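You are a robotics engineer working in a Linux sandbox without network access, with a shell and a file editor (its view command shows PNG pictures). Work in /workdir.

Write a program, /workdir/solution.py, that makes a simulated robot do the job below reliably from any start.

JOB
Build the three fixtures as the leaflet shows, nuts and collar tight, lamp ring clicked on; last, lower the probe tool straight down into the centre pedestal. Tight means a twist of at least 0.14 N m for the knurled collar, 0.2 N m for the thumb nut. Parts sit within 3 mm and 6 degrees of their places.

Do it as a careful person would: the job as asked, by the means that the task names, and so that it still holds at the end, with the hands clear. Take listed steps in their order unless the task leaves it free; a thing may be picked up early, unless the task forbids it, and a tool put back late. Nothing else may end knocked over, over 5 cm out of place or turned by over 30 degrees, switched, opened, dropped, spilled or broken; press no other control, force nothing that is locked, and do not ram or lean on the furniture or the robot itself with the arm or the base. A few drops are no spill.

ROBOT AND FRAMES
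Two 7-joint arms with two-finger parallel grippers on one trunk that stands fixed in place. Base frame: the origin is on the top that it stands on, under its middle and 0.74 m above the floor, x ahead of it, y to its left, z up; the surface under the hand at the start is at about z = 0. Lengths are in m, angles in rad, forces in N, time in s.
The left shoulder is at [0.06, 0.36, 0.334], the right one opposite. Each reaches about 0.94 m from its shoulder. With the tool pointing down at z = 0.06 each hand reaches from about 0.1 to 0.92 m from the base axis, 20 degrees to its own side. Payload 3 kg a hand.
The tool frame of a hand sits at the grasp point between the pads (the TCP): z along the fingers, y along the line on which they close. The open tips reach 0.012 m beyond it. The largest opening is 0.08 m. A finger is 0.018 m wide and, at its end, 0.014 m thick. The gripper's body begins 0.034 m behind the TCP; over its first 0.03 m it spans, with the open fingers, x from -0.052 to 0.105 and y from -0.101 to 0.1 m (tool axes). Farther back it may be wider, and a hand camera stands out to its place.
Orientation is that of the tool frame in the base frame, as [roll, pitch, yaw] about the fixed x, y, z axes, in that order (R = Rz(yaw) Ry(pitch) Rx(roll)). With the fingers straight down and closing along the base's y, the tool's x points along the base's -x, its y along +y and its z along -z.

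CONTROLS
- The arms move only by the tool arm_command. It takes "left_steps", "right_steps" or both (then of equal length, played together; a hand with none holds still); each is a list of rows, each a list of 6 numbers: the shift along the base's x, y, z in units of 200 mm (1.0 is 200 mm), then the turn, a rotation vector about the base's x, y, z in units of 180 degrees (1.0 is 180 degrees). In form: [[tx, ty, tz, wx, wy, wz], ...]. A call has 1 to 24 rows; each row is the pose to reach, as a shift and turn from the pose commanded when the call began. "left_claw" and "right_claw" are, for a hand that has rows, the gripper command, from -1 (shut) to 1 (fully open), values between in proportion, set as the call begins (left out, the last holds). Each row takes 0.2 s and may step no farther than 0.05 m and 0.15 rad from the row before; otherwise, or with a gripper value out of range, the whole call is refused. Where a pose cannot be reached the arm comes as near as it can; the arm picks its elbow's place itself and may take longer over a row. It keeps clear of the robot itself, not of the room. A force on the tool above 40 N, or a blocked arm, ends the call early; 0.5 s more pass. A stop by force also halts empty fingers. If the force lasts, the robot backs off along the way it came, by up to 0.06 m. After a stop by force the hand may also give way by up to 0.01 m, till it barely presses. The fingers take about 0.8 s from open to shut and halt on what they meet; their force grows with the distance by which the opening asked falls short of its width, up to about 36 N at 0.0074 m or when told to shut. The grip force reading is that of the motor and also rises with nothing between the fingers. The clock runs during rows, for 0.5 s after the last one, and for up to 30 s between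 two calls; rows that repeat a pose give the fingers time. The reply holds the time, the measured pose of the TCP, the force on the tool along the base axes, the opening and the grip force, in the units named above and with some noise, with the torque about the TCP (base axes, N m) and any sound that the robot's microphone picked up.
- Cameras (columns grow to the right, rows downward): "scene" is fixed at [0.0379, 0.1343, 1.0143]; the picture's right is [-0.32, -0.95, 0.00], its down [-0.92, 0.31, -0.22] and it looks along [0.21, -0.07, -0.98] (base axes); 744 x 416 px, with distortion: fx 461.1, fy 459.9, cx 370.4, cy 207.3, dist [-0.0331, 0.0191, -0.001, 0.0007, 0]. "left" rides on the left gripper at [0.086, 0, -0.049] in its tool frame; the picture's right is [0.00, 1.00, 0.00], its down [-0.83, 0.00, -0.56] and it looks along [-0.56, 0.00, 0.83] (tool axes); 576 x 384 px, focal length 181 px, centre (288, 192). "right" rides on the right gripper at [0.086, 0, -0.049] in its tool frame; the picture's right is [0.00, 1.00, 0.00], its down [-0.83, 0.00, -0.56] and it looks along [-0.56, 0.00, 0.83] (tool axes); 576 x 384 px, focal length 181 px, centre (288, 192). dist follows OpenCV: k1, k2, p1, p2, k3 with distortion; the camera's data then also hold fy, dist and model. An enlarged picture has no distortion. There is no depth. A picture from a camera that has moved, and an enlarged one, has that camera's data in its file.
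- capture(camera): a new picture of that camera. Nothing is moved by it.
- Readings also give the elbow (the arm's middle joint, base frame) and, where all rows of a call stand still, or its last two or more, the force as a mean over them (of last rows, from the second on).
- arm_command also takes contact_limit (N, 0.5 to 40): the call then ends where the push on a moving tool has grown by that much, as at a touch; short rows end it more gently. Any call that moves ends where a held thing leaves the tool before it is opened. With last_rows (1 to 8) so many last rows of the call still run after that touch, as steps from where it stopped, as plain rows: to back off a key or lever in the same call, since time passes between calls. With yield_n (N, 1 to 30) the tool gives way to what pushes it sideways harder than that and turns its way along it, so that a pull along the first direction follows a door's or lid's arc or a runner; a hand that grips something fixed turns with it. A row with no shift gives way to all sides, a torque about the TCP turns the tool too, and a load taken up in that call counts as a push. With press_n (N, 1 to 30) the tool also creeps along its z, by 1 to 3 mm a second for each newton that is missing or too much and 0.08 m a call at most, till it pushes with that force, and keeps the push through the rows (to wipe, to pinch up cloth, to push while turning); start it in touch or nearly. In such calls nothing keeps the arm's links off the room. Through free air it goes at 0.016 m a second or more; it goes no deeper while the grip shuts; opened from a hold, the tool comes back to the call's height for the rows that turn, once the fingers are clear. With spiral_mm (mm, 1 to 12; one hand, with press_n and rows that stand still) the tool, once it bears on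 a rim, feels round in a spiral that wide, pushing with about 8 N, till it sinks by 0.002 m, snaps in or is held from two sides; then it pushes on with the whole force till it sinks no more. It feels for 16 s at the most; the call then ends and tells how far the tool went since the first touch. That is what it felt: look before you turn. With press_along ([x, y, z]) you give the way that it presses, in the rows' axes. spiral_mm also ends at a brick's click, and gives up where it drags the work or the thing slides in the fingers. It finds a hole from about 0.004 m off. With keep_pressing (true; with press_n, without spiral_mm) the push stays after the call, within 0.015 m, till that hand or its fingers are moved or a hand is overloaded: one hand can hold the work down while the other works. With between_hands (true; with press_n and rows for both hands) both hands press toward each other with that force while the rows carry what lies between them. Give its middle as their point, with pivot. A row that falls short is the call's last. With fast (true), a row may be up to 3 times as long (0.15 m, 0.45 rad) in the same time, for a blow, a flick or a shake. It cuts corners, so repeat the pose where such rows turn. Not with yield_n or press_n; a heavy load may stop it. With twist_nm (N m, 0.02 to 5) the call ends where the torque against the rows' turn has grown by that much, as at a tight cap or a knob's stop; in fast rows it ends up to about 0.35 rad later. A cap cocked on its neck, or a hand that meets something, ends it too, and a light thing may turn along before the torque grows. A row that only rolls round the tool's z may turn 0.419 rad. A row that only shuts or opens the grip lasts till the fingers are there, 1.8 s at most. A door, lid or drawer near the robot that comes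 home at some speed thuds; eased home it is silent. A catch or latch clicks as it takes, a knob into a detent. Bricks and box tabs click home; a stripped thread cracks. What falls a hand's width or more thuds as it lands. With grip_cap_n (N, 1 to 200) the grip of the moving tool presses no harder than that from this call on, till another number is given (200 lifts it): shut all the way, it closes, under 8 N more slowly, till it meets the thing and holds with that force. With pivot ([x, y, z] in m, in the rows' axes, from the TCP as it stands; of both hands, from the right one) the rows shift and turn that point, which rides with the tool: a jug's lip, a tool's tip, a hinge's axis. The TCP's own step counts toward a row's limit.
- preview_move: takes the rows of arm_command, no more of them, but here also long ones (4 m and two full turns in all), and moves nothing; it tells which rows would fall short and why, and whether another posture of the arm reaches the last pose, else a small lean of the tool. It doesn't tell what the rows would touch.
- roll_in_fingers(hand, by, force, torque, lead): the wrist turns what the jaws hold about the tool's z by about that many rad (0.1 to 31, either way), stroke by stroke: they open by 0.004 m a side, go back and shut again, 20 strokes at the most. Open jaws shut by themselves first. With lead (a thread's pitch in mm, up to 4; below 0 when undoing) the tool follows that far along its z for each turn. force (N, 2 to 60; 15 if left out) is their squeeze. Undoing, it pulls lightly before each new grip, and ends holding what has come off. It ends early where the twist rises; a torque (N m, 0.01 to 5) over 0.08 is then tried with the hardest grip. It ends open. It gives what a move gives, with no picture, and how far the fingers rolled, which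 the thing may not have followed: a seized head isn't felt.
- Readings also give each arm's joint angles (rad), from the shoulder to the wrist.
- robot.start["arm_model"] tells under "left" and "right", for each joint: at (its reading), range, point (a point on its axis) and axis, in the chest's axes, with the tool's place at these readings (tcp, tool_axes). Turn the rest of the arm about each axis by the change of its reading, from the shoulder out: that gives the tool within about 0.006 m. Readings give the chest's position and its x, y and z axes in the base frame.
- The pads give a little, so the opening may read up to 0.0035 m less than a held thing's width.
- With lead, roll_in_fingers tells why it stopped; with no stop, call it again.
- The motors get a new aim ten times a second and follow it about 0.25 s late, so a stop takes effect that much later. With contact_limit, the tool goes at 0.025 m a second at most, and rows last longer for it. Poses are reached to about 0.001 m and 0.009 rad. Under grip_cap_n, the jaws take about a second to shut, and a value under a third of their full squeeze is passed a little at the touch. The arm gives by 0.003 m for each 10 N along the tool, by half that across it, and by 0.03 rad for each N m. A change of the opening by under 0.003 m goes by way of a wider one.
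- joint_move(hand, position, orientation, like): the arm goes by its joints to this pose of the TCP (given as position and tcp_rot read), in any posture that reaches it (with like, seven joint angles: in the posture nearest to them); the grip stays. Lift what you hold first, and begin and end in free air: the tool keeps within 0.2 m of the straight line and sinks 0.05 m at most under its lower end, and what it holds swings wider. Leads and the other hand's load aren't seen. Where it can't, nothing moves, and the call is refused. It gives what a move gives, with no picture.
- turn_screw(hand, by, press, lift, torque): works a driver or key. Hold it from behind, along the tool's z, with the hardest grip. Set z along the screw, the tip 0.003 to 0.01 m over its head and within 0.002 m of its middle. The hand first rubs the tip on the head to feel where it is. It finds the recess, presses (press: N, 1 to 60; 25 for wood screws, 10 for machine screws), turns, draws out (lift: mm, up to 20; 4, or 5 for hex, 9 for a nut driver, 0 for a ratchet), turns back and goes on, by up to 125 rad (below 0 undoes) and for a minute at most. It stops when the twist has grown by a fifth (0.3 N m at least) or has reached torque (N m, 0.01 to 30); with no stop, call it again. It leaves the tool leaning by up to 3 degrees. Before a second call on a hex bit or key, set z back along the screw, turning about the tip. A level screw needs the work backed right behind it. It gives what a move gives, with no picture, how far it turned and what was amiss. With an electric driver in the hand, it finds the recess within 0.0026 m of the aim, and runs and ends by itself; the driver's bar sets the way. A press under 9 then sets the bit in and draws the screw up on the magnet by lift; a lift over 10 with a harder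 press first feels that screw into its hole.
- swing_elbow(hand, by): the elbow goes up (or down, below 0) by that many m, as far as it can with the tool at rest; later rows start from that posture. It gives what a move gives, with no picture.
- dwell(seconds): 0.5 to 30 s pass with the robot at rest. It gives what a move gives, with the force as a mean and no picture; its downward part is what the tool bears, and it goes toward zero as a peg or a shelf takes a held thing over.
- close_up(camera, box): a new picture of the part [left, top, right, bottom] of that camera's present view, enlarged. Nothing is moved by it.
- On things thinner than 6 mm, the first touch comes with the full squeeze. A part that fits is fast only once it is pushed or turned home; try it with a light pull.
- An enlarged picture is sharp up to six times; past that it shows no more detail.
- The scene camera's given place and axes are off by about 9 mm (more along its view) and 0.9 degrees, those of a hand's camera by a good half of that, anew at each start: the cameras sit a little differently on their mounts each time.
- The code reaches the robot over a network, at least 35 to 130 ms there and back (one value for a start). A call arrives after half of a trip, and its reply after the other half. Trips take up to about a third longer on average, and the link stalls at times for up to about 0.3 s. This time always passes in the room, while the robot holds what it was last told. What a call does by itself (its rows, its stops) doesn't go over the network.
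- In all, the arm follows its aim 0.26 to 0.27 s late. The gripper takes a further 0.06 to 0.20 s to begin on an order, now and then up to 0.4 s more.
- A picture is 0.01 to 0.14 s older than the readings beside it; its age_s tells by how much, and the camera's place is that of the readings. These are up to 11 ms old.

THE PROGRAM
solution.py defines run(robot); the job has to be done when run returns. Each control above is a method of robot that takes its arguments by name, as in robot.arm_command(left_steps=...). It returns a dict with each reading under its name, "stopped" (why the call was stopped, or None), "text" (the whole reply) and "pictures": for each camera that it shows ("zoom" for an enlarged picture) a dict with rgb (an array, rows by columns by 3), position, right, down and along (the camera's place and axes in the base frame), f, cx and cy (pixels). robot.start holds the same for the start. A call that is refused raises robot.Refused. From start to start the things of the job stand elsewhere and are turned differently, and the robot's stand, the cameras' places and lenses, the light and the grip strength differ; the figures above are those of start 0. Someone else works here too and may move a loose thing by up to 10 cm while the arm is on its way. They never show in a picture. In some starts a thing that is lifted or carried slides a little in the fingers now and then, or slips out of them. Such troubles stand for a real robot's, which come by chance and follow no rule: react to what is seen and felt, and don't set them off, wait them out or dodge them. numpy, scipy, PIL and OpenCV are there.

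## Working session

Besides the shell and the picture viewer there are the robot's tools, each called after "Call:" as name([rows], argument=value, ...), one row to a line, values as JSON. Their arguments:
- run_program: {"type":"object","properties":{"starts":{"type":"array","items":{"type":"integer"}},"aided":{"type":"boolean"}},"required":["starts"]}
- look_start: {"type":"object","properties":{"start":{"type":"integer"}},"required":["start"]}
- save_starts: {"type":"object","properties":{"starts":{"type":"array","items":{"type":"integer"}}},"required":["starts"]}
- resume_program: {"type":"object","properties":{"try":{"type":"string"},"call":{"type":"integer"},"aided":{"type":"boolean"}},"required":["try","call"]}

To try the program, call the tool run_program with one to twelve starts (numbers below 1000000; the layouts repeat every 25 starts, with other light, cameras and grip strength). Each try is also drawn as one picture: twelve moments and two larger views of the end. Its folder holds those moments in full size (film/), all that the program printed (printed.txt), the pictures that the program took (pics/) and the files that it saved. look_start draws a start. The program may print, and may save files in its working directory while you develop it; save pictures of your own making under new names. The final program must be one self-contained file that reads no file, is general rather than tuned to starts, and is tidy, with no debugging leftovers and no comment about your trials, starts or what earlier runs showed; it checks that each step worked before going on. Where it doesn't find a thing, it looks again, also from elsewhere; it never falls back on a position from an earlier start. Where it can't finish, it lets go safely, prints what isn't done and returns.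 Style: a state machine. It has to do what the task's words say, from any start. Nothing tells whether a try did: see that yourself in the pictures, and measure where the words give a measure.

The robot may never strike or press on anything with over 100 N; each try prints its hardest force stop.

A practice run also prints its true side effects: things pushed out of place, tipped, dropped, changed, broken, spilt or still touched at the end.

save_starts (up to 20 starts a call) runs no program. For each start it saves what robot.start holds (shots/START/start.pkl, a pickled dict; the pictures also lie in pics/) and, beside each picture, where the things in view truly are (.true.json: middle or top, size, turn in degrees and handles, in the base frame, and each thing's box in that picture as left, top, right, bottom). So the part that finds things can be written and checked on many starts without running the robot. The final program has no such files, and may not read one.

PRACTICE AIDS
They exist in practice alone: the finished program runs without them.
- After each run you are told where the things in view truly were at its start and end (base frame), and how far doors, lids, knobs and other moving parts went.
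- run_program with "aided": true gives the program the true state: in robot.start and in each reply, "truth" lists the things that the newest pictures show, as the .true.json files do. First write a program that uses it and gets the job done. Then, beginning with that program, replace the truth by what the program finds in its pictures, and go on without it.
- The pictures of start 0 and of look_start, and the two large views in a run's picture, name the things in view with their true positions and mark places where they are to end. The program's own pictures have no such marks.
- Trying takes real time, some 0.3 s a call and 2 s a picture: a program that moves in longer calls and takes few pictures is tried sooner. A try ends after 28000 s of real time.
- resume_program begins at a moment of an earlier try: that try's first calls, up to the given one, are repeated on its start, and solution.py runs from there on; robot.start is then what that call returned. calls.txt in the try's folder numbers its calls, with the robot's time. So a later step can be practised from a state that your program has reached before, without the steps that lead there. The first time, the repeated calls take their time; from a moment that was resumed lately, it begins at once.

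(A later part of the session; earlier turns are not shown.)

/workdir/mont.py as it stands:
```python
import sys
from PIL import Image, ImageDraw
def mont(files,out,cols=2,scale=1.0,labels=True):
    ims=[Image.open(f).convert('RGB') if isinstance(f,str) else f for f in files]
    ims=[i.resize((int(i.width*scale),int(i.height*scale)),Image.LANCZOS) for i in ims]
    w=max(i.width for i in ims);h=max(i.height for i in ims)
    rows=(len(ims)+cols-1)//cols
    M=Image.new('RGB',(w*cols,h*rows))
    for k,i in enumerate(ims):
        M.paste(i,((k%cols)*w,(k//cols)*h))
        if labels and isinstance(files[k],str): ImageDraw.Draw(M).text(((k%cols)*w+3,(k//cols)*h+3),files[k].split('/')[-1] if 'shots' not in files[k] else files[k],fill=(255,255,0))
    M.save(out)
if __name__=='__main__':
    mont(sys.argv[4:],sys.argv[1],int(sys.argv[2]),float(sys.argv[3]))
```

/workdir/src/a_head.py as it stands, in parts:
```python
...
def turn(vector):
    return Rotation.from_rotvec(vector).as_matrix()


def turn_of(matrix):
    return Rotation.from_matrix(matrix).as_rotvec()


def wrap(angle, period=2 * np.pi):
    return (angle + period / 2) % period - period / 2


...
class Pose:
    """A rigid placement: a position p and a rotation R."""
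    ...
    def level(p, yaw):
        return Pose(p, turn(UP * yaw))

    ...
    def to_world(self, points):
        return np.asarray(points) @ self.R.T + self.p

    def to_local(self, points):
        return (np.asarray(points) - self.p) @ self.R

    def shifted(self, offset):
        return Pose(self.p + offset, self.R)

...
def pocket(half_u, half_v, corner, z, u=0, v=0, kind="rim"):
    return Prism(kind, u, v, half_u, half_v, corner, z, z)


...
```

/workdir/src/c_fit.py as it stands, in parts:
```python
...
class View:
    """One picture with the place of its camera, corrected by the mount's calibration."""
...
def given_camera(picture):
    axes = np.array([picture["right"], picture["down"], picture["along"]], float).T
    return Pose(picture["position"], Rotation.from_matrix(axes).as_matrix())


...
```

View /workdir/v/a.png

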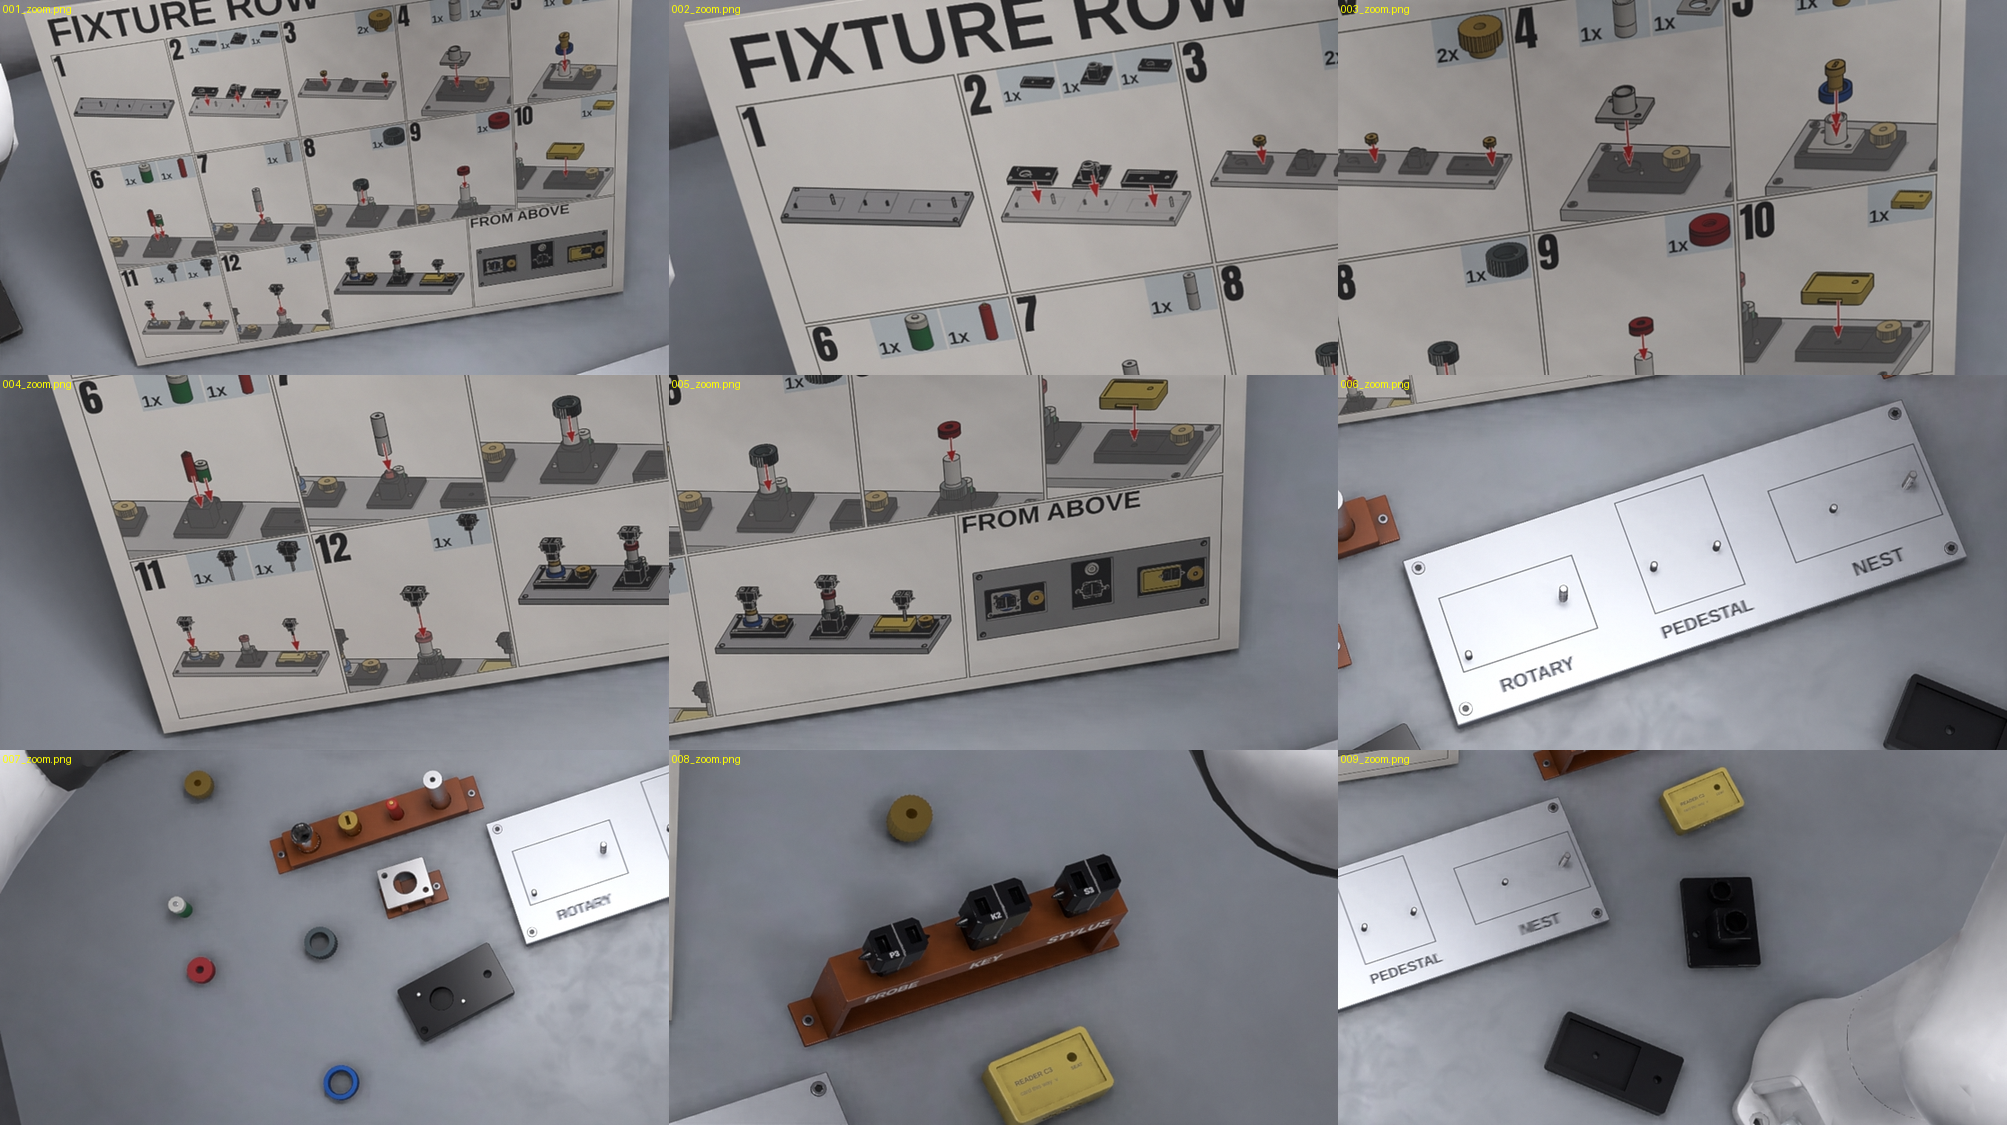

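```bash
cd /workdir && cat runs/009_start0/pics/005_zoom.json; echo; head -12 runs/009_start0/calls.txt | cut -c1-200; python3 - <<'E'
import json,glob
for s in range(12):
    T={}
    for f in glob.glob(f'shots/{s}/pics/*.true.json'):
        for t in json.load(open(f))['things']: T[t['name']]=t
    if s==0: print(list(T))
    print(s,[(n[:8],t['centre'],t['size'],t['yaw']) for n,t in T.items() if not any(k in n for k in('base','plate','barrel','ring','core','tool','block','cell','contact','collar','housing','nut'))])
E
python3 - <<'E'
import pickle
s=pickle.load(open('/workdir/shots/0/start.pkl','rb'))
print([k for k in s]); print(s['arm_model']['left'])
E
```

```text
1 1.0 s arm_command
2 3.8 s arm_command
3 5.2 s arm_command
4 6.5 s arm_command
5 7.6 s dwell
6 7.7 s close_up
7 8.9 s arm_command
8 10.0 s dwell
9 10.2 s close_up
10 11.6 s arm_command
11 12.7 s dwell
12 12.8 s close_up
['rotary base', 'steel plate', 'chrome barrel', 'blue ring', 'brass core', 'trial key tool', 'pedestal block', 'green cell', 'spring contact', 'pedestal barrel', 'trial probe tool', 'nest base', 'reader housing', 'trial stylus tool', 'knurled collar', 'lamp ring']
0 []
1 []
2 []
3 []
4 []
5 []
6 []
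7 []
8 [('leaflet', [0.571, -0.035, 0.133], [0.42, 0.193, 0.265], -86.0)]
9 []
10 []
11 []
['stopped', 'text', 'clock', 'left_position', 'left_tcp_rot', 'left_wrist_force', 'left_ft_torque', 'left_opening', 'left_gripper_force', 'left_joint angles', 'left_elbow', 'right_position', 'right_tcp_rot', 'right_wrist_force', 'right_ft_torque', 'right_opening', 'right_gripper_force', 'right_joint angles', 'right_elbow', 'chest position', 'chest axes', 'pictures', 'arm_model']
{'at': [0.01955, -0.29967, 0.01763, 2.44154, 0.00611, 0.99972, 0.03351], 'range': [[-2.86234, 2.86234], [-1.72788, 1.72788], [-2.86234, 2.86234], [0.10472, 3.03687], [-2.86234, 2.86234], [-0.57596, 3.12414], [-3.64774, 2.07694]], 'point': [[0.06, 0.36, 0.0], [0.06, 0.36, 0.0], [-0.0333, 0.3618, 0.302], [0.0455, 0.3588, 0.3263], [0.4129, 0.3462, 0.1881], [0.4129, 0.3462, 0.1881], [0.5009, 0.3432, 0.0811]], 'axis': [[0.0, 0.0, -1.0], [0.0196, 0.9998, 0.0], [0.2951, -0.0058, -0.9554], [0.0364, 0.9993, 0.0052], [-0.8409, 0.0278, 0.5405], [0.0331, 0.9995, 0.0], [0.0, 0.0, 1.0]], 'slides': [False, False, False, False, False, False, False], 'tcp': [0.5009, 0.3432, -0.0189], 'tool_axes': [[-1.0, -0.0005, 0.0], [-0.0005, 1.0, 0.0], [0.0, 0.0, -1.0]]}cat: runs/009_start0/pics/005_zoom.json: No such file or directory
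```

```bash
cd /workdir && python3 mont.py v/a.png 3 0.85 $(for s in 0 1 2 3 4 5 6 7 8 9 10 11; do echo shots/$s/pics/000_scene.png; done)
```

```text
(no output)
```

View /workdir/v/a.png

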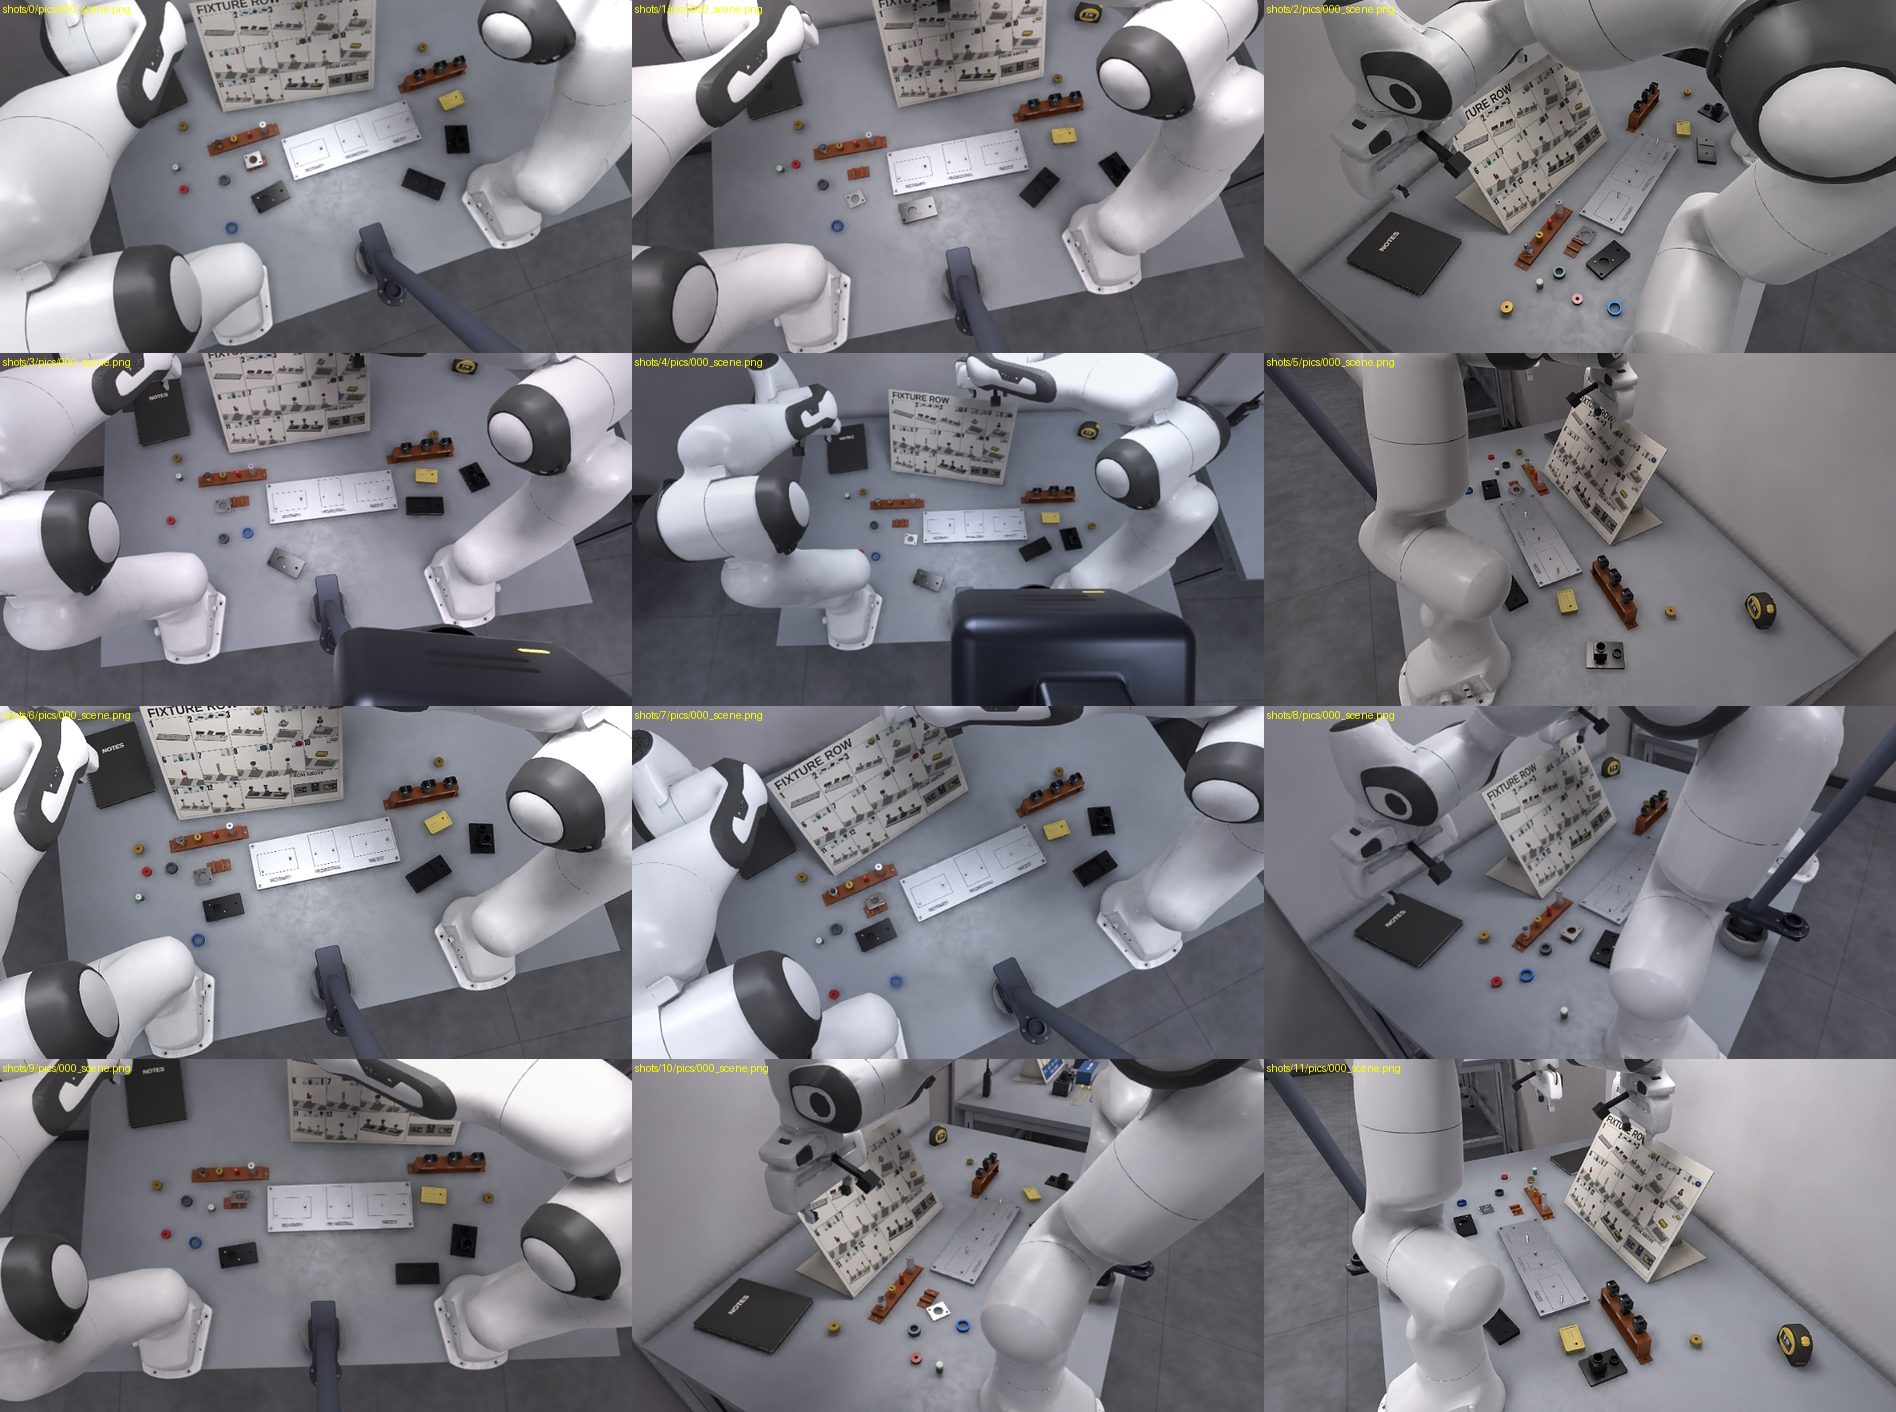

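```bash
cd /workdir && python3 - <<'E'
from dev import *
for s in range(12):
    S=pickle.load(open(f'shots/{s}/start.pkl','rb'))
    out=[]
    for h in HANDS:
        T=Pose(S[h+'_position'],Rotation.from_euler('xyz',S[h+'_tcp_rot']).as_matrix())
        pic=S['pictures'][h]; M=T.inv()*given_camera(pic)
        out.append('%s f%.1f c%.0f %s %s %s q%s'%(h[0],pic['f'],pic['cx'],M.p*1000,(M.R[:,2]*1000).round(0),pic['rgb'].shape[:2],np.round(S[h+'_position'],2)))
    print(s,*out,S['chest position'])
print({k:v for k,v in pic.items() if k!='rgb'})
E
ls runs/009_start0/pics; cat runs/009_start0/pics/001_zoom.json 2>/dev/null; cat runs/002_start0/pics/001_zoom.json
```

```text
0 l f181.1 c288 [ 85.6   -0.07 -49.2 ] [-562.    0.  827.] (384, 576) q[0.5  0.34 0.32] r f181.1 c288 [ 84.3   -0.19 -48.8 ] [-562.    1.  827.] (384, 576) q[ 0.68 -0.04  0.29] [-0.0001, -0.0, 0.3338]
1 l f181.1 c288 [ 82.6   -0.28 -45.4 ] [-563.    1.  827.] (384, 576) q[0.47 0.29 0.34] r f181.1 c288 [ 84.7   -0.99 -49.  ] [-563.    1.  827.] (384, 576) q[ 0.6  -0.06  0.3 ] [0.0001, -0.0, 0.334]
2 l f181.1 c288 [ 85.9    1.06 -49.2 ] [-562.   -1.  827.] (384, 576) q[0.5  0.4  0.33] r f181.1 c288 [ 84.4    1.94 -46.5 ] [-562.    0.  827.] (384, 576) q[ 0.59 -0.03  0.31] [-0.0, 0.0001, 0.334]
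3 l f181.1 c288 [ 86.1    0.38 -49.2 ] [-562.   -2.  827.] (384, 576) q[0.51 0.36 0.31] r f181.1 c288 [ 86.6    0.98 -48.6 ] [-562.   -2.  827.] (384, 576) q[ 0.57 -0.12  0.28] [-0.0, 0.0, 0.3341]
4 l f181.1 c288 [ 86.    -0.81 -49.3 ] [-563.   -1.  826.] (384, 576) q[0.5  0.44 0.27] r f181.1 c288 [ 86.6   -1.17 -48.6 ] [-563.   -0.  826.] (384, 576) q[ 0.6  -0.09  0.34] [0.0001, -0.0, 0.3342]
5 l f181.1 c288 [ 86.5   -0.58 -49.4 ] [-562.    2.  827.] (384, 576) q[0.44 0.34 0.32] r f181.1 c288 [ 87.5   -1.32 -48.6 ] [-563.    2.  827.] (384, 576) q[0.55 0.01 0.29] [-0.0001, 0.0, 0.3341]
6 l f181.1 c288 [ 86.2    0.68 -49.4 ] [-563.   -1.  827.] (384, 576) q[0.45 0.44 0.32] r f181.1 c288 [ 85.8    1.73 -48.9 ] [-563.    0.  827.] (384, 576) q[ 0.57 -0.09  0.3 ] [0.0, -0.0, 0.334]
7 l f181.1 c288 [ 85.1    0.01 -49.2 ] [-561.    1.  828.] (384, 576) q[0.54 0.4  0.27] r f181.1 c288 [ 84.    -0.07 -48.6 ] [-561.    1.  828.] (384, 576) q[ 0.56 -0.06  0.34] [0.0, -0.0001, 0.3338]
8 l f181.1 c288 [ 86.9   -0.32 -49.6 ] [-562.    0.  827.] (384, 576) q[0.5  0.45 0.25] r f181.1 c288 [ 87.7   -0.71 -48.6 ] [-562.    0.  827.] (384, 576) q[ 0.55 -0.09  0.3 ] [-0.0001, 0.0001, 0.3341]
9 l f181.1 c288 [ 85.7   -0.68 -49.2 ] [-562.   -0.  827.] (384, 576) q[0.51 0.44 0.31] r f181.1 c288 [ 85.6   -1.92 -48.5 ] [-562.   -1.  827.] (384, 576) q[ 0.53 -0.05  0.36] [0.0001, -0.0, 0.3342]
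10 l f181.1 c288 [ 85.2    0.45 -49.4 ] [-562.    2.  827.] (384, 576) q[0.46 0.32 0.31] r f181.1 c288 [ 84.     0.96 -48.5 ] [-562.    1.  827.] (384, 576) q[ 0.56 -0.05  0.34] [-0.0002, -0.0001, 0.334]
11 l f181.1 c288 [ 86.7    0.56 -49.2 ] [-562.   -2.  827.] (384, 576) q[0.51 0.4  0.25] r f181.1 c288 [ 86.8    1.56 -48.9 ] [-561.   -2.  828.] (384, 576) q[ 0.57 -0.05  0.31] [0.0, 0.0002, 0.334]
{'position': array([ 0.48, -0.05,  0.36]), 'right': array([ 0.,  1., -0.]), 'down': array([ 0.83, -0.  ,  0.56]), 'along': array([ 0.56, -0.  , -0.83]), 'f': 181.1, 'cx': 288.0, 'cy': 192.0, 'age_s': 0.052}
000_left.json
000_left.png
000_right.json
000_right.png
000_scene.json
000_scene.png
007_zoom.json
007_zoom.png
010_zoom.json
010_zoom.png
014_zoom.json
014_zoom.png
023_zoom.json
023_zoom.png
026_zoom.json
026_zoom.png
031_zoom.json
031_zoom.png
035_zoom.json
035_zoom.png
039_zoom.json
039_zoom.png
051_zoom.json
051_zoom.png
055_zoom.json
055_zoom.png
060_zoom.json
060_zoom.png
063_zoom.json
063_zoom.png
067_zoom.json
067_zoom.png
072_zoom.json
072_zoom.png
{"position": [0.0379, 0.1343, 1.0143], "right": [-0.3201, -0.9474, 0.0], "down": [-0.9242, 0.3123, -0.2196], "along": [0.2081, -0.0703, -0.9756], "f": 1404.9, "cx": 481.2, "cy": 637.8, "age_s": 0.121}
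```

```bash
cd /workdir && cat > src/e_arm.py <<'E'
# ---------------------------------------------------------------- the arms

# The hand frame is the tool frame turned over: z runs up the fingers, the camera sits at -x.
FLIP = np.diag([-1.0, 1.0, -1.0])
CAMERA = Pose([-0.086, 0, 0.049], turn([0, -np.arcsin(0.5617), 0]) @ np.array([[0, 1, 0], [1, 0, 0], [0, 0, -1.0]]))
FOCAL, PICTURE = 181.1, np.array([576, 384])
FULL_OPENING = 80 * MM
TIP = 12 * MM


def gripper(opening):
    """The hand as prisms in the hand frame."""
    half = opening / MM / 2
    shape = [box(32, 101, 12, 34, 100, kind="bulk"), box(12, 20, 2, 39, 75, u=41, kind="bulk"),
             box(10, 13, 2, 42, 72, u=-86, kind="bulk"), box(38, 13, 2, 54, 75, u=-70, kind="bulk")]
    for side in (-1, 1):
        shape += [box(9, 7, 1, -12, 5, v=side * (half + 7), kind="bulk"),
                  box(10.5, 10, 1, 5, 18, v=side * (half + 10), kind="bulk"),
                  box(10.5, 13, 1, 18, 34, v=side * (half + 13), kind="bulk")]
    return shape


def hand_pose(p, yaw, lean=0.0):
    """lean > 0 points the fingers toward the camera's side."""
    return Pose(p, turn(UP * yaw) @ turn([0, lean, 0]))


class Link:
    """The robot with its newest readings."""

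    def __init__(self, robot):
        self.robot, self.readings = robot, robot.start

    def call(self, control, **arguments):
        reply = getattr(self.robot, control)(**arguments)
        if "left_position" in reply:
            self.readings = reply
        return reply


class Arm:
    """One arm with its gripper and camera. Its poses are hand frames."""

    def __init__(self, link, hand):
        self.link, self.hand = link, hand
        self.side = 1 if hand == "left" else -1
        start = link.robot.start
        self.base = np.array(start["arm_model"][hand]["point"][0]) * [1, 1, 0]
        self.mount = Pose()
        self.bias = np.zeros(3)

    def reading(self, name):
        return self.link.readings[f"{self.hand}_{name}"]

    @property
    def pose(self):
        R = Rotation.from_euler("xyz", self.reading("tcp_rot")).as_matrix()
        return Pose(self.reading("position") + self.bias, R @ FLIP)

    @property
    def opening(self):
        return self.reading("opening")

    def bearing(self, point):
        return np.arctan2(point[1] - self.base[1], point[0] - self.base[0])

    def roll(self, pose):
        """The hand's yaw as seen from the arm's base, on the branch that the last joint can reach."""
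        middle = -45 * DEG * self.side
        return wrap(pose.yaw - self.bearing(pose.p) - middle) + middle

    def between(self, a, b, stride):
        """Poses from a to b, no more than the stride (shift, turn) apart."""
        yaw_a, yaw_b = (self.roll(pose) + self.bearing(pose.p) for pose in (a, b))
        if abs(wrap(yaw_b - yaw_a)) < 25 * DEG:
            yaw_b = yaw_a + wrap(yaw_b - yaw_a)
        swing_a, swing_b = (turn_of(turn(-UP * pose.yaw) @ pose.R) for pose in (a, b))
        angle = np.hypot(yaw_b - yaw_a, np.linalg.norm(swing_b - swing_a)) + 0.3 * np.linalg.norm(swing_b - swing_a)
        n = max(int(np.ceil(max(np.linalg.norm(b.p - a.p) / stride[0], angle / stride[1]))), 1)
        return [Pose(a.p + t * (b.p - a.p), turn(UP * (yaw_a + t * (yaw_b - yaw_a))) @ turn(swing_a + t * (swing_b - swing_a)))
                for t in np.arange(1, n + 1) / n]

    def trace(self, path, stride):
        poses = [self.pose]
        for pose in path:
            poses += self.between(poses[-1], pose, stride)
        return poses

    def steps(self, start, poses):
        rows = [np.r_[(pose.p - start.p) / 0.2, turn_of(pose.R @ start.R.T) / np.pi] for pose in poses]
        return {f"{self.hand}_steps": np.round(rows, 6).tolist()}

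    def move(self, *path, opening=None, speed=0.22, rest=0, **options):
        """Goes straight through the poses of the path and rests there for so many rows."""
        poses = self.trace(path, (speed * 0.2, 0.14))
        poses += poses[-1:] * rest
        if opening is not None:
            options[f"{self.hand}_claw"] = float(np.clip(2 * opening / FULL_OPENING - 1, -1, 1))
        for k in range(0, len(poses) - 1, 24):
            reply = self.link.call("arm_command", **self.steps(poses[k], poses[k + 1:k + 25]), **options)
            if reply["stopped"]:
                break
        return reply

    def eye_at(self, point, yaw, lean=0.0):
        """The hand pose that puts the camera at the point."""
        pose = hand_pose((0, 0, 0), yaw, lean)
        return pose.shifted(point - (pose * CAMERA).p)

    def picture(self, window=None):
        """A picture, or an enlarged window (left, top, right, bottom) of it."""
        if window is None:
            picture = self.link.call("capture", camera=self.hand)["pictures"][self.hand]
        else:
            picture = self.link.call("close_up", camera=self.hand, box=[int(x) for x in window])["pictures"]["zoom"]
        seen = given_camera(picture) * CAMERA.inv()
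        self.bias += seen.p - self.pose.p
        view = View(picture, self.mount, [(seen, gripper(self.opening))])
        view.hand = seen
        return view

    def look(self, points, margin=4):
        """The sharpest picture that shows all the points."""
        q = (self.pose * CAMERA * self.mount).to_local(np.atleast_2d(points))
        pixels = np.clip(PICTURE / 2 + FOCAL * q[:, :2] / np.maximum(q[:, 2:], 0.01), 0, PICTURE)
        low, high = pixels.min(0) - margin, pixels.max(0) + margin
        size = np.ceil(np.clip(((high - low) / PICTURE).max(), 1 / 6, 1) * 192) * PICTURE / 192
        corner = np.clip(np.round((low + high - size) / 2), 0, PICTURE - size)
        return self.picture(np.r_[corner, corner + size])


E
cat > src/b_parts.py <<'E'
# ---------------------------------------------------------------- the things of the job
# Sizes in mm. A thing's frame has its origin under its middle, u along the row and v away from the robot.

BASE_PLATE = [box(178.4, 58.3, 0, 0, 12, v=0.6),
              pocket(46.7, 26.7, 0, 12, u=-118, kind="line"), pocket(31.7, 40.75, 0, 12, v=11, kind="line"),
              pocket(52.7, 26.7, 0, 12, u=122, kind="line"),
              rod(2.5, 12, 20.5, -158, -18, "bulk"), rod(2.5, 12, 22, -22.2, 0, "bulk"),
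              rod(2.5, 12, 22, 22.2, 0, "bulk"), rod(2.5, 12, 19.5, 106, 0, "bulk"),
              rod(3, 12, 37, -86.2, 0, "bulk"), rod(3, 12, 38, 158.7, 0, "bulk")]


E
cat > body.py <<'E'
import pickle,time
def run(robot):
    link=Link(robot); arms={h:Arm(link,h) for h in HANDS}; out=[]
    def keep(tag,arm,view_window=None,points=None):
        before=arm.bias.copy()
        calls=[]
        orig=link.call
        def spy(c,**k):
            r=orig(c,**k); calls.append(r); return r
        link.call=spy
        v=arm.look(points) if points is not None else arm.picture(view_window)
        link.call=orig
        pic=list(calls[-1]['pictures'].values())[0]
        out.append(dict(tag=tag,hand=arm.hand,pic=pic,opening=arm.opening,bias=arm.bias.copy(),q=arm.reading('joint angles'),truth=calls[-1].get('truth')))
    plate=Pose.level((0.311,-0.05,0),-90*DEG)
    for h,arm in arms.items():
        arm.move(arm.pose.shifted(UP*max(0,0.33-arm.pose.p[2])),arm.eye_at(np.array([0.31,0.27*arm.side,0.36]),0,20*DEG),rest=3)
    for h,arm in arms.items():
        keep('full',arm)
        for l in (96,288):
            for t in (0,128): keep('tile',arm,(l,t,l+192,t+128))
        arm.move(arm.eye_at(np.array([0.24,0.20*arm.side,0.36]),0,12*DEG),rest=3)
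        for l in (96,288):
            for t in (0,128): keep('tile2',arm,(l,t,l+192,t+128))
        arm.move(hand_pose((0.38,0.45*arm.side,0.25),0))
    for h,arm in arms.items():
        c=plate.p+UP*0.115
        for u,roll in ((-0.12*arm.side,50),(0,50),(0,-50),(0,-150),(0.12*arm.side,-60)):
            p=plate.to_world([u,0,0.115]); 
            arm.move(hand_pose(p,arm.bearing(p)+roll*DEG*arm.side),rest=3)
            keep('cal',arm,(144,30,432,222))
            print(h,np.round(arm.reading('joint angles'),2),np.round(arm.bias*1000,1))
        keep('fingers',arm,(168,180,408,340))
        arm.move(hand_pose((0.33,0,0.2),0),hand_pose((0.38,0.45*arm.side,0.25),0))
    pickle.dump(out,open('shots.pkl','wb'))
E
cat > build.sh <<'E'
#!/bin/bash
# build.sh [body]: dev build from the pieces plus a body file
cd /workdir; cat src/[a-y]_*.py ${1:+$1} > solution.py
E
chmod +x build.sh; ./build.sh body.py; python3 - <<'E'
from dev import *
print((FLIP@CAMERA.R).T, FLIP@CAMERA.p)
E
```

```text
[[ 0.    1.    0.  ]
 [-0.83  0.   -0.56]
 [-0.56  0.    0.83]] [ 0.09  0.   -0.05]
```

Call:
run_program(starts=[0,1])

```text
start 0: the program ran to its end; ended at 62 s after 50 calls; force stops 0; side effects: none; picture: runs/010_start0/film.png
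truly, at the start (base frame, m): rotary base middle [0.23, 0.202, 0.009], turned -80.0 degrees; steel plate middle [0.339, 0.216, 0.014], turned -91.0 degrees; chrome barrel middle [0.405, 0.288, 0.022], turned -90.0 degrees; blue ring middle [0.186, 0.322, 0.005], turned -59.0 degrees; brass core middle [0.405, 0.246, 0.02], turned -90.0 degrees; trial key tool middle [0.405, -0.325, 0.056], turned -90.0 degrees; pedestal block middle [0.22, -0.321, 0.02], turned -108.0 degrees; green cell middle [0.383, 0.415, 0.013], turned -109.0 degrees; spring contact middle [0.405, 0.204, 0.024], turned -90.0 degrees; pedestal barrel middle [0.405, 0.162, 0.035], turned -90.0 degrees; trial probe tool middle [0.405, -0.269, 0.047], turned -90.0 degrees; nest base middle [0.134, -0.187, 0.006], turned -132.0 degrees; reader housing middle [0.326, -0.348, 0.007], turned -85.0 degrees; trial stylus tool middle [0.405, -0.381, 0.047], turned -90.0 degrees; knurled collar middle [0.312, 0.304, 0.007], turned -84.0 degrees; lamp ring middle [0.323, 0.413, 0.005], turned -75.0 degrees
truly, at the end (base frame, m): rotary base middle [0.23, 0.202, 0.009], turned -80.0 degrees; steel plate middle [0.339, 0.216, 0.014], turned -91.0 degrees; chrome barrel middle [0.405, 0.288, 0.022], turned -90.0 degrees; blue ring middle [0.186, 0.322, 0.005], turned -59.0 degrees; brass core middle [0.405, 0.246, 0.02], turned -90.0 degrees; trial key tool middle [0.405, -0.325, 0.056], turned -90.0 degrees; pedestal block middle [0.22, -0.321, 0.02], turned -108.0 degrees; green cell middle [0.383, 0.415, 0.013], turned -109.0 degrees; spring contact middle [0.405, 0.204, 0.024], turned -90.0 degrees; pedestal barrel middle [0.405, 0.162, 0.035], turned -90.0 degrees; trial probe tool middle [0.405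, -0.269, 0.047], turned -90.0 degrees; nest base middle [0.134, -0.187, 0.006], turned -132.0 degrees; reader housing middle [0.326, -0.348, 0.007], turned -85.0 degrees; trial stylus tool middle [0.405, -0.381, 0.047], turned -90.0 degrees; knurled collar middle [0.312, 0.304, 0.007], turned -84.0 degrees; lamp ring middle [0.323, 0.413, 0.005], turned -75.0 degrees
left [ 0.34 -0.    0.53  2.78  0.02  0.37  0.86] [0.9 0.3 0. ]
left [ 0.46  0.24  0.53  2.46 -0.26  0.49  1.07] [0.8 0.1 0.1]
left [ 0.17  0.31  0.8   2.44 -0.44  0.53 -0.56] [ 0.8 -0.2  0.5]
left [-0.15  0.5   1.1   2.41 -0.79  0.64 -2.07] [0.6 0.  0.5]
left [ 0.42  0.58  0.72  2.06 -0.58  0.72 -0.66] [0.7 0.2 0.1]
right [ 1.19 -0.22 -0.67  2.99 -0.42  0.35  1.15] [ 1.2 -0.1 -0.6]
right [ 1.5   0.03 -0.59  2.73  0.06  0.38  0.83] [ 1.4 -0.2  0. ]
right [ 1.36  0.03 -0.46  2.73  0.03  0.38 -0.9 ] [ 1.2 -0.   0.1]
right [ 1.24  0.03 -0.34  2.73  0.03  0.38 -2.64] [ 1.4 -0.1  0. ]
right [ 1.44  0.26 -0.37  2.41  0.2   0.5  -1.19] [ 1.3 -0.2 -0.4]

start 1: the program ran to its end; ended at 62 s after 50 calls; force stops 0; side effects: none; picture: runs/010_start1/film.png
truly, at the start (base frame, m): rotary base middle [0.2, 0.075, 0.009], turned -86.0 degrees; steel plate middle [0.261, 0.228, 0.003], turned -75.0 degrees; chrome barrel middle [0.405, 0.288, 0.022], turned -90.0 degrees; blue ring middle [0.2, 0.283, 0.005], turned -67.0 degrees; brass core middle [0.405, 0.246, 0.02], turned -90.0 degrees; trial key tool middle [0.405, -0.325, 0.056], turned -90.0 degrees; pedestal block middle [0.208, -0.456, 0.02], turned -70.0 degrees; green cell middle [0.377, 0.412, 0.013], turned -116.0 degrees; spring contact middle [0.405, 0.204, 0.024], turned -90.0 degrees; pedestal barrel middle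 [0.405, 0.162, 0.035], turned -90.0 degrees; trial probe tool middle [0.405, -0.269, 0.047], turned -90.0 degrees; nest base middle [0.199, -0.245, 0.006], turned -55.0 degrees; reader housing middle [0.325, -0.344, 0.007], turned -95.0 degrees; trial stylus tool middle [0.405, -0.381, 0.047], turned -90.0 degrees; knurled collar middle [0.315, 0.307, 0.007], turned -80.0 degrees; lamp ring middle [0.386, 0.373, 0.005], turned -93.0 degrees
truly, at the end (base frame, m): rotary base middle [0.2, 0.075, 0.009], turned -86.0 degrees; steel plate middle [0.261, 0.228, 0.003], turned -75.0 degrees; chrome barrel middle [0.405, 0.288, 0.022], turned -90.0 degrees; blue ring middle [0.2, 0.283, 0.005], turned -67.0 degrees; brass core middle [0.405, 0.246, 0.02], turned -90.0 degrees; trial key tool middle [0.405, -0.325, 0.056], turned -90.0 degrees; pedestal block middle [0.208, -0.456, 0.02], turned -70.0 degrees; green cell middle [0.377, 0.412, 0.013], turned -116.0 degrees; spring contact middle [0.405, 0.204, 0.024], turned -90.0 degrees; pedestal barrel middle [0.405, 0.162, 0.035], turned -90.0 degrees; trial probe tool middle [0.405, -0.269, 0.047], turned -90.0 degrees; nest base middle [0.199, -0.245, 0.006], turned -55.0 degrees; reader housing middle [0.325, -0.344, 0.007], turned -95.0 degrees; trial stylus tool middle [0.405, -0.381, 0.047], turned -90.0 degrees; knurled collar middle [0.315, 0.307, 0.007], turned -80.0 degrees; lamp ring middle [0.386, 0.373, 0.005], turned -93.0 degrees
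left [ 0.38 -0.05  0.51  2.8   0.06  0.38  0.84] [ 3.2 -0.2 -3.1]
left [ 0.47  0.23  0.52  2.46 -0.24  0.49  1.05] [ 2.9 -0.6 -3.2]
left [ 0.19  0.29  0.79  2.45 -0.42  0.52 -0.56] [ 0.1 -2.7 -3.3]
left [-0.14  0.45  1.08  2.43 -0.73  0.61 -2.11] [-1.4  0.7 -3.1]
left [ 0.45  0.56  0.7   2.06 -0.54  0.72 -0.69] [-0.6 -2.5 -3. ]
right [ 1.26 -0.24 -0.76  2.99 -0.47  0.36  1.2 ] [ 1.5 -1.  -0.5]
right [ 1.6   0.04 -0.69  2.73  0.07  0.38  0.83] [ 1.7 -0.8 -0.1]
right [ 1.44  0.03 -0.55  2.73  0.04  0.39 -0.9 ] [ 1.4 -1.  -0.3]
right [ 1.32  0.03 -0.42  2.74  0.03  0.38 -2.63] [ 1.6 -0.7 -0.3]
right [ 1.56  0.27 -0.48  2.4   0.27  0.52 -1.25] [ 1.5 -0.9 -0.2]
```

```bash
cd /workdir && python3 - <<'E'
from dev import *
S=pickle.load(open('runs/010_start1/shots.pkl','rb'))
ims=[Image.fromarray(s['pic']['rgb']).rotate(180) for s in S if s['tag'] in('full','tile')]+[Image.fromarray(s['pic']['rgb']).rotate(180) for s in S if s['tag'] in('cal','fingers') and s['hand']=='left']
mont(ims,'v/a.png',4,0.85)
E
```

```text
(no output)
```

View /workdir/v/a.png

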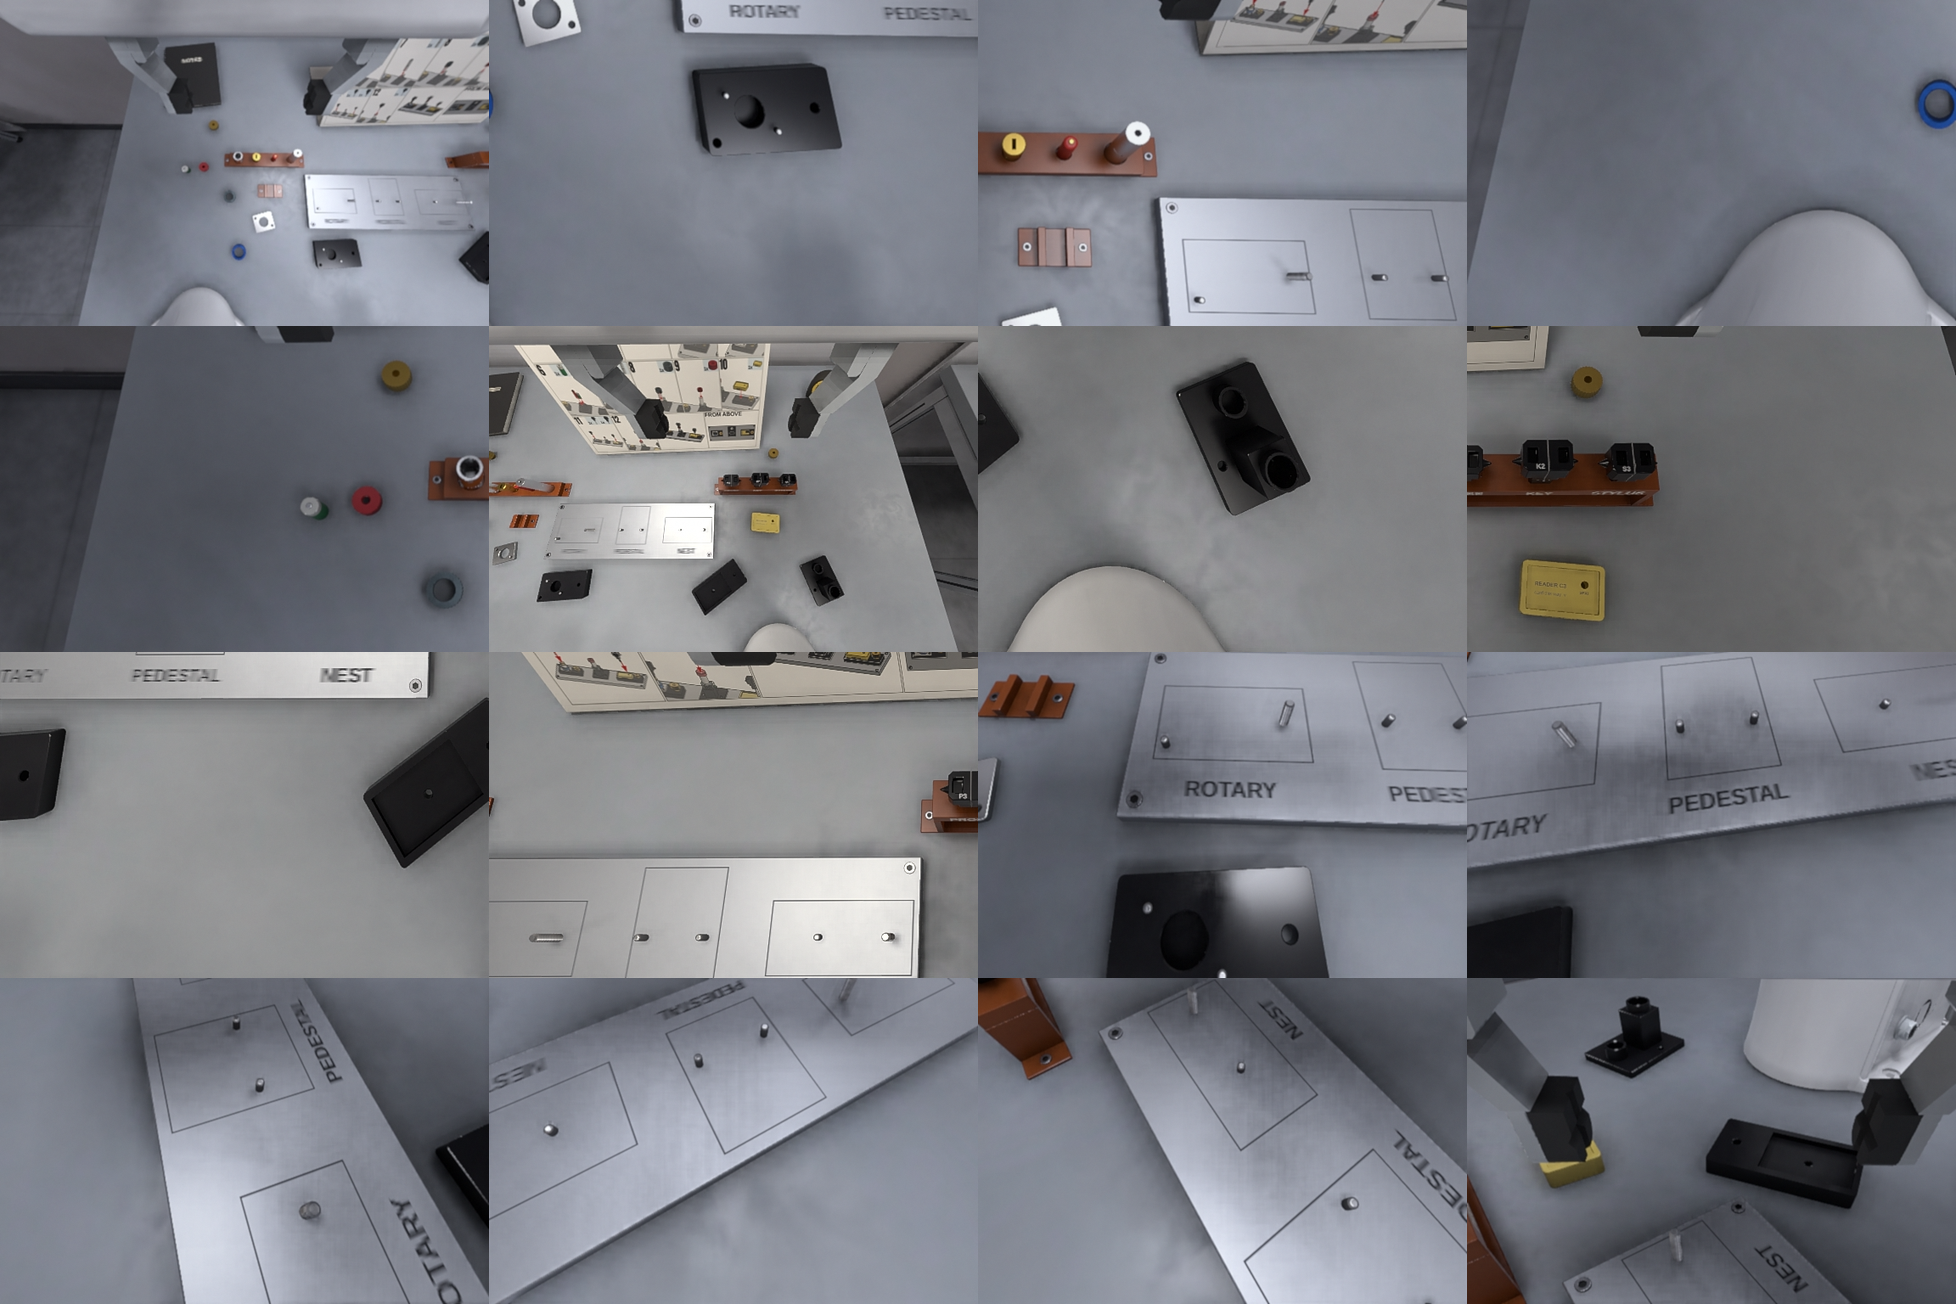

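```bash
cd /workdir && python3 - <<'E'
s=open('body.py').read()
s=s.replace("np.array([0.24,0.20*arm.side,0.36]),0,12*DEG","np.array([0.42,0.37*arm.side,0.38]),0,30*DEG")
s=s.replace("keep('cal',arm,(144,30,432,222))","keep('cal',arm,(156,62,420,238))")
s=s.replace("            print(h,np.round(arm.reading('joint angles'),2),np.round(arm.bias*1000,1))\n","")
s=s.replace("out.append(dict(","out.append(dict(read=np.array(arm.reading('position')),")
s=s.replace("keep('fingers',arm,(168,180,408,340))","keep('fingers',arm,(168,180,408,340)); arm.move(arm.pose,opening=0.02,rest=6); keep('fingers2',arm,(228,215,348,295)); arm.move(arm.pose,opening=0.08)")
open('body.py','w').write(s)
E
./build.sh body.py
```

```text
(no output)
```

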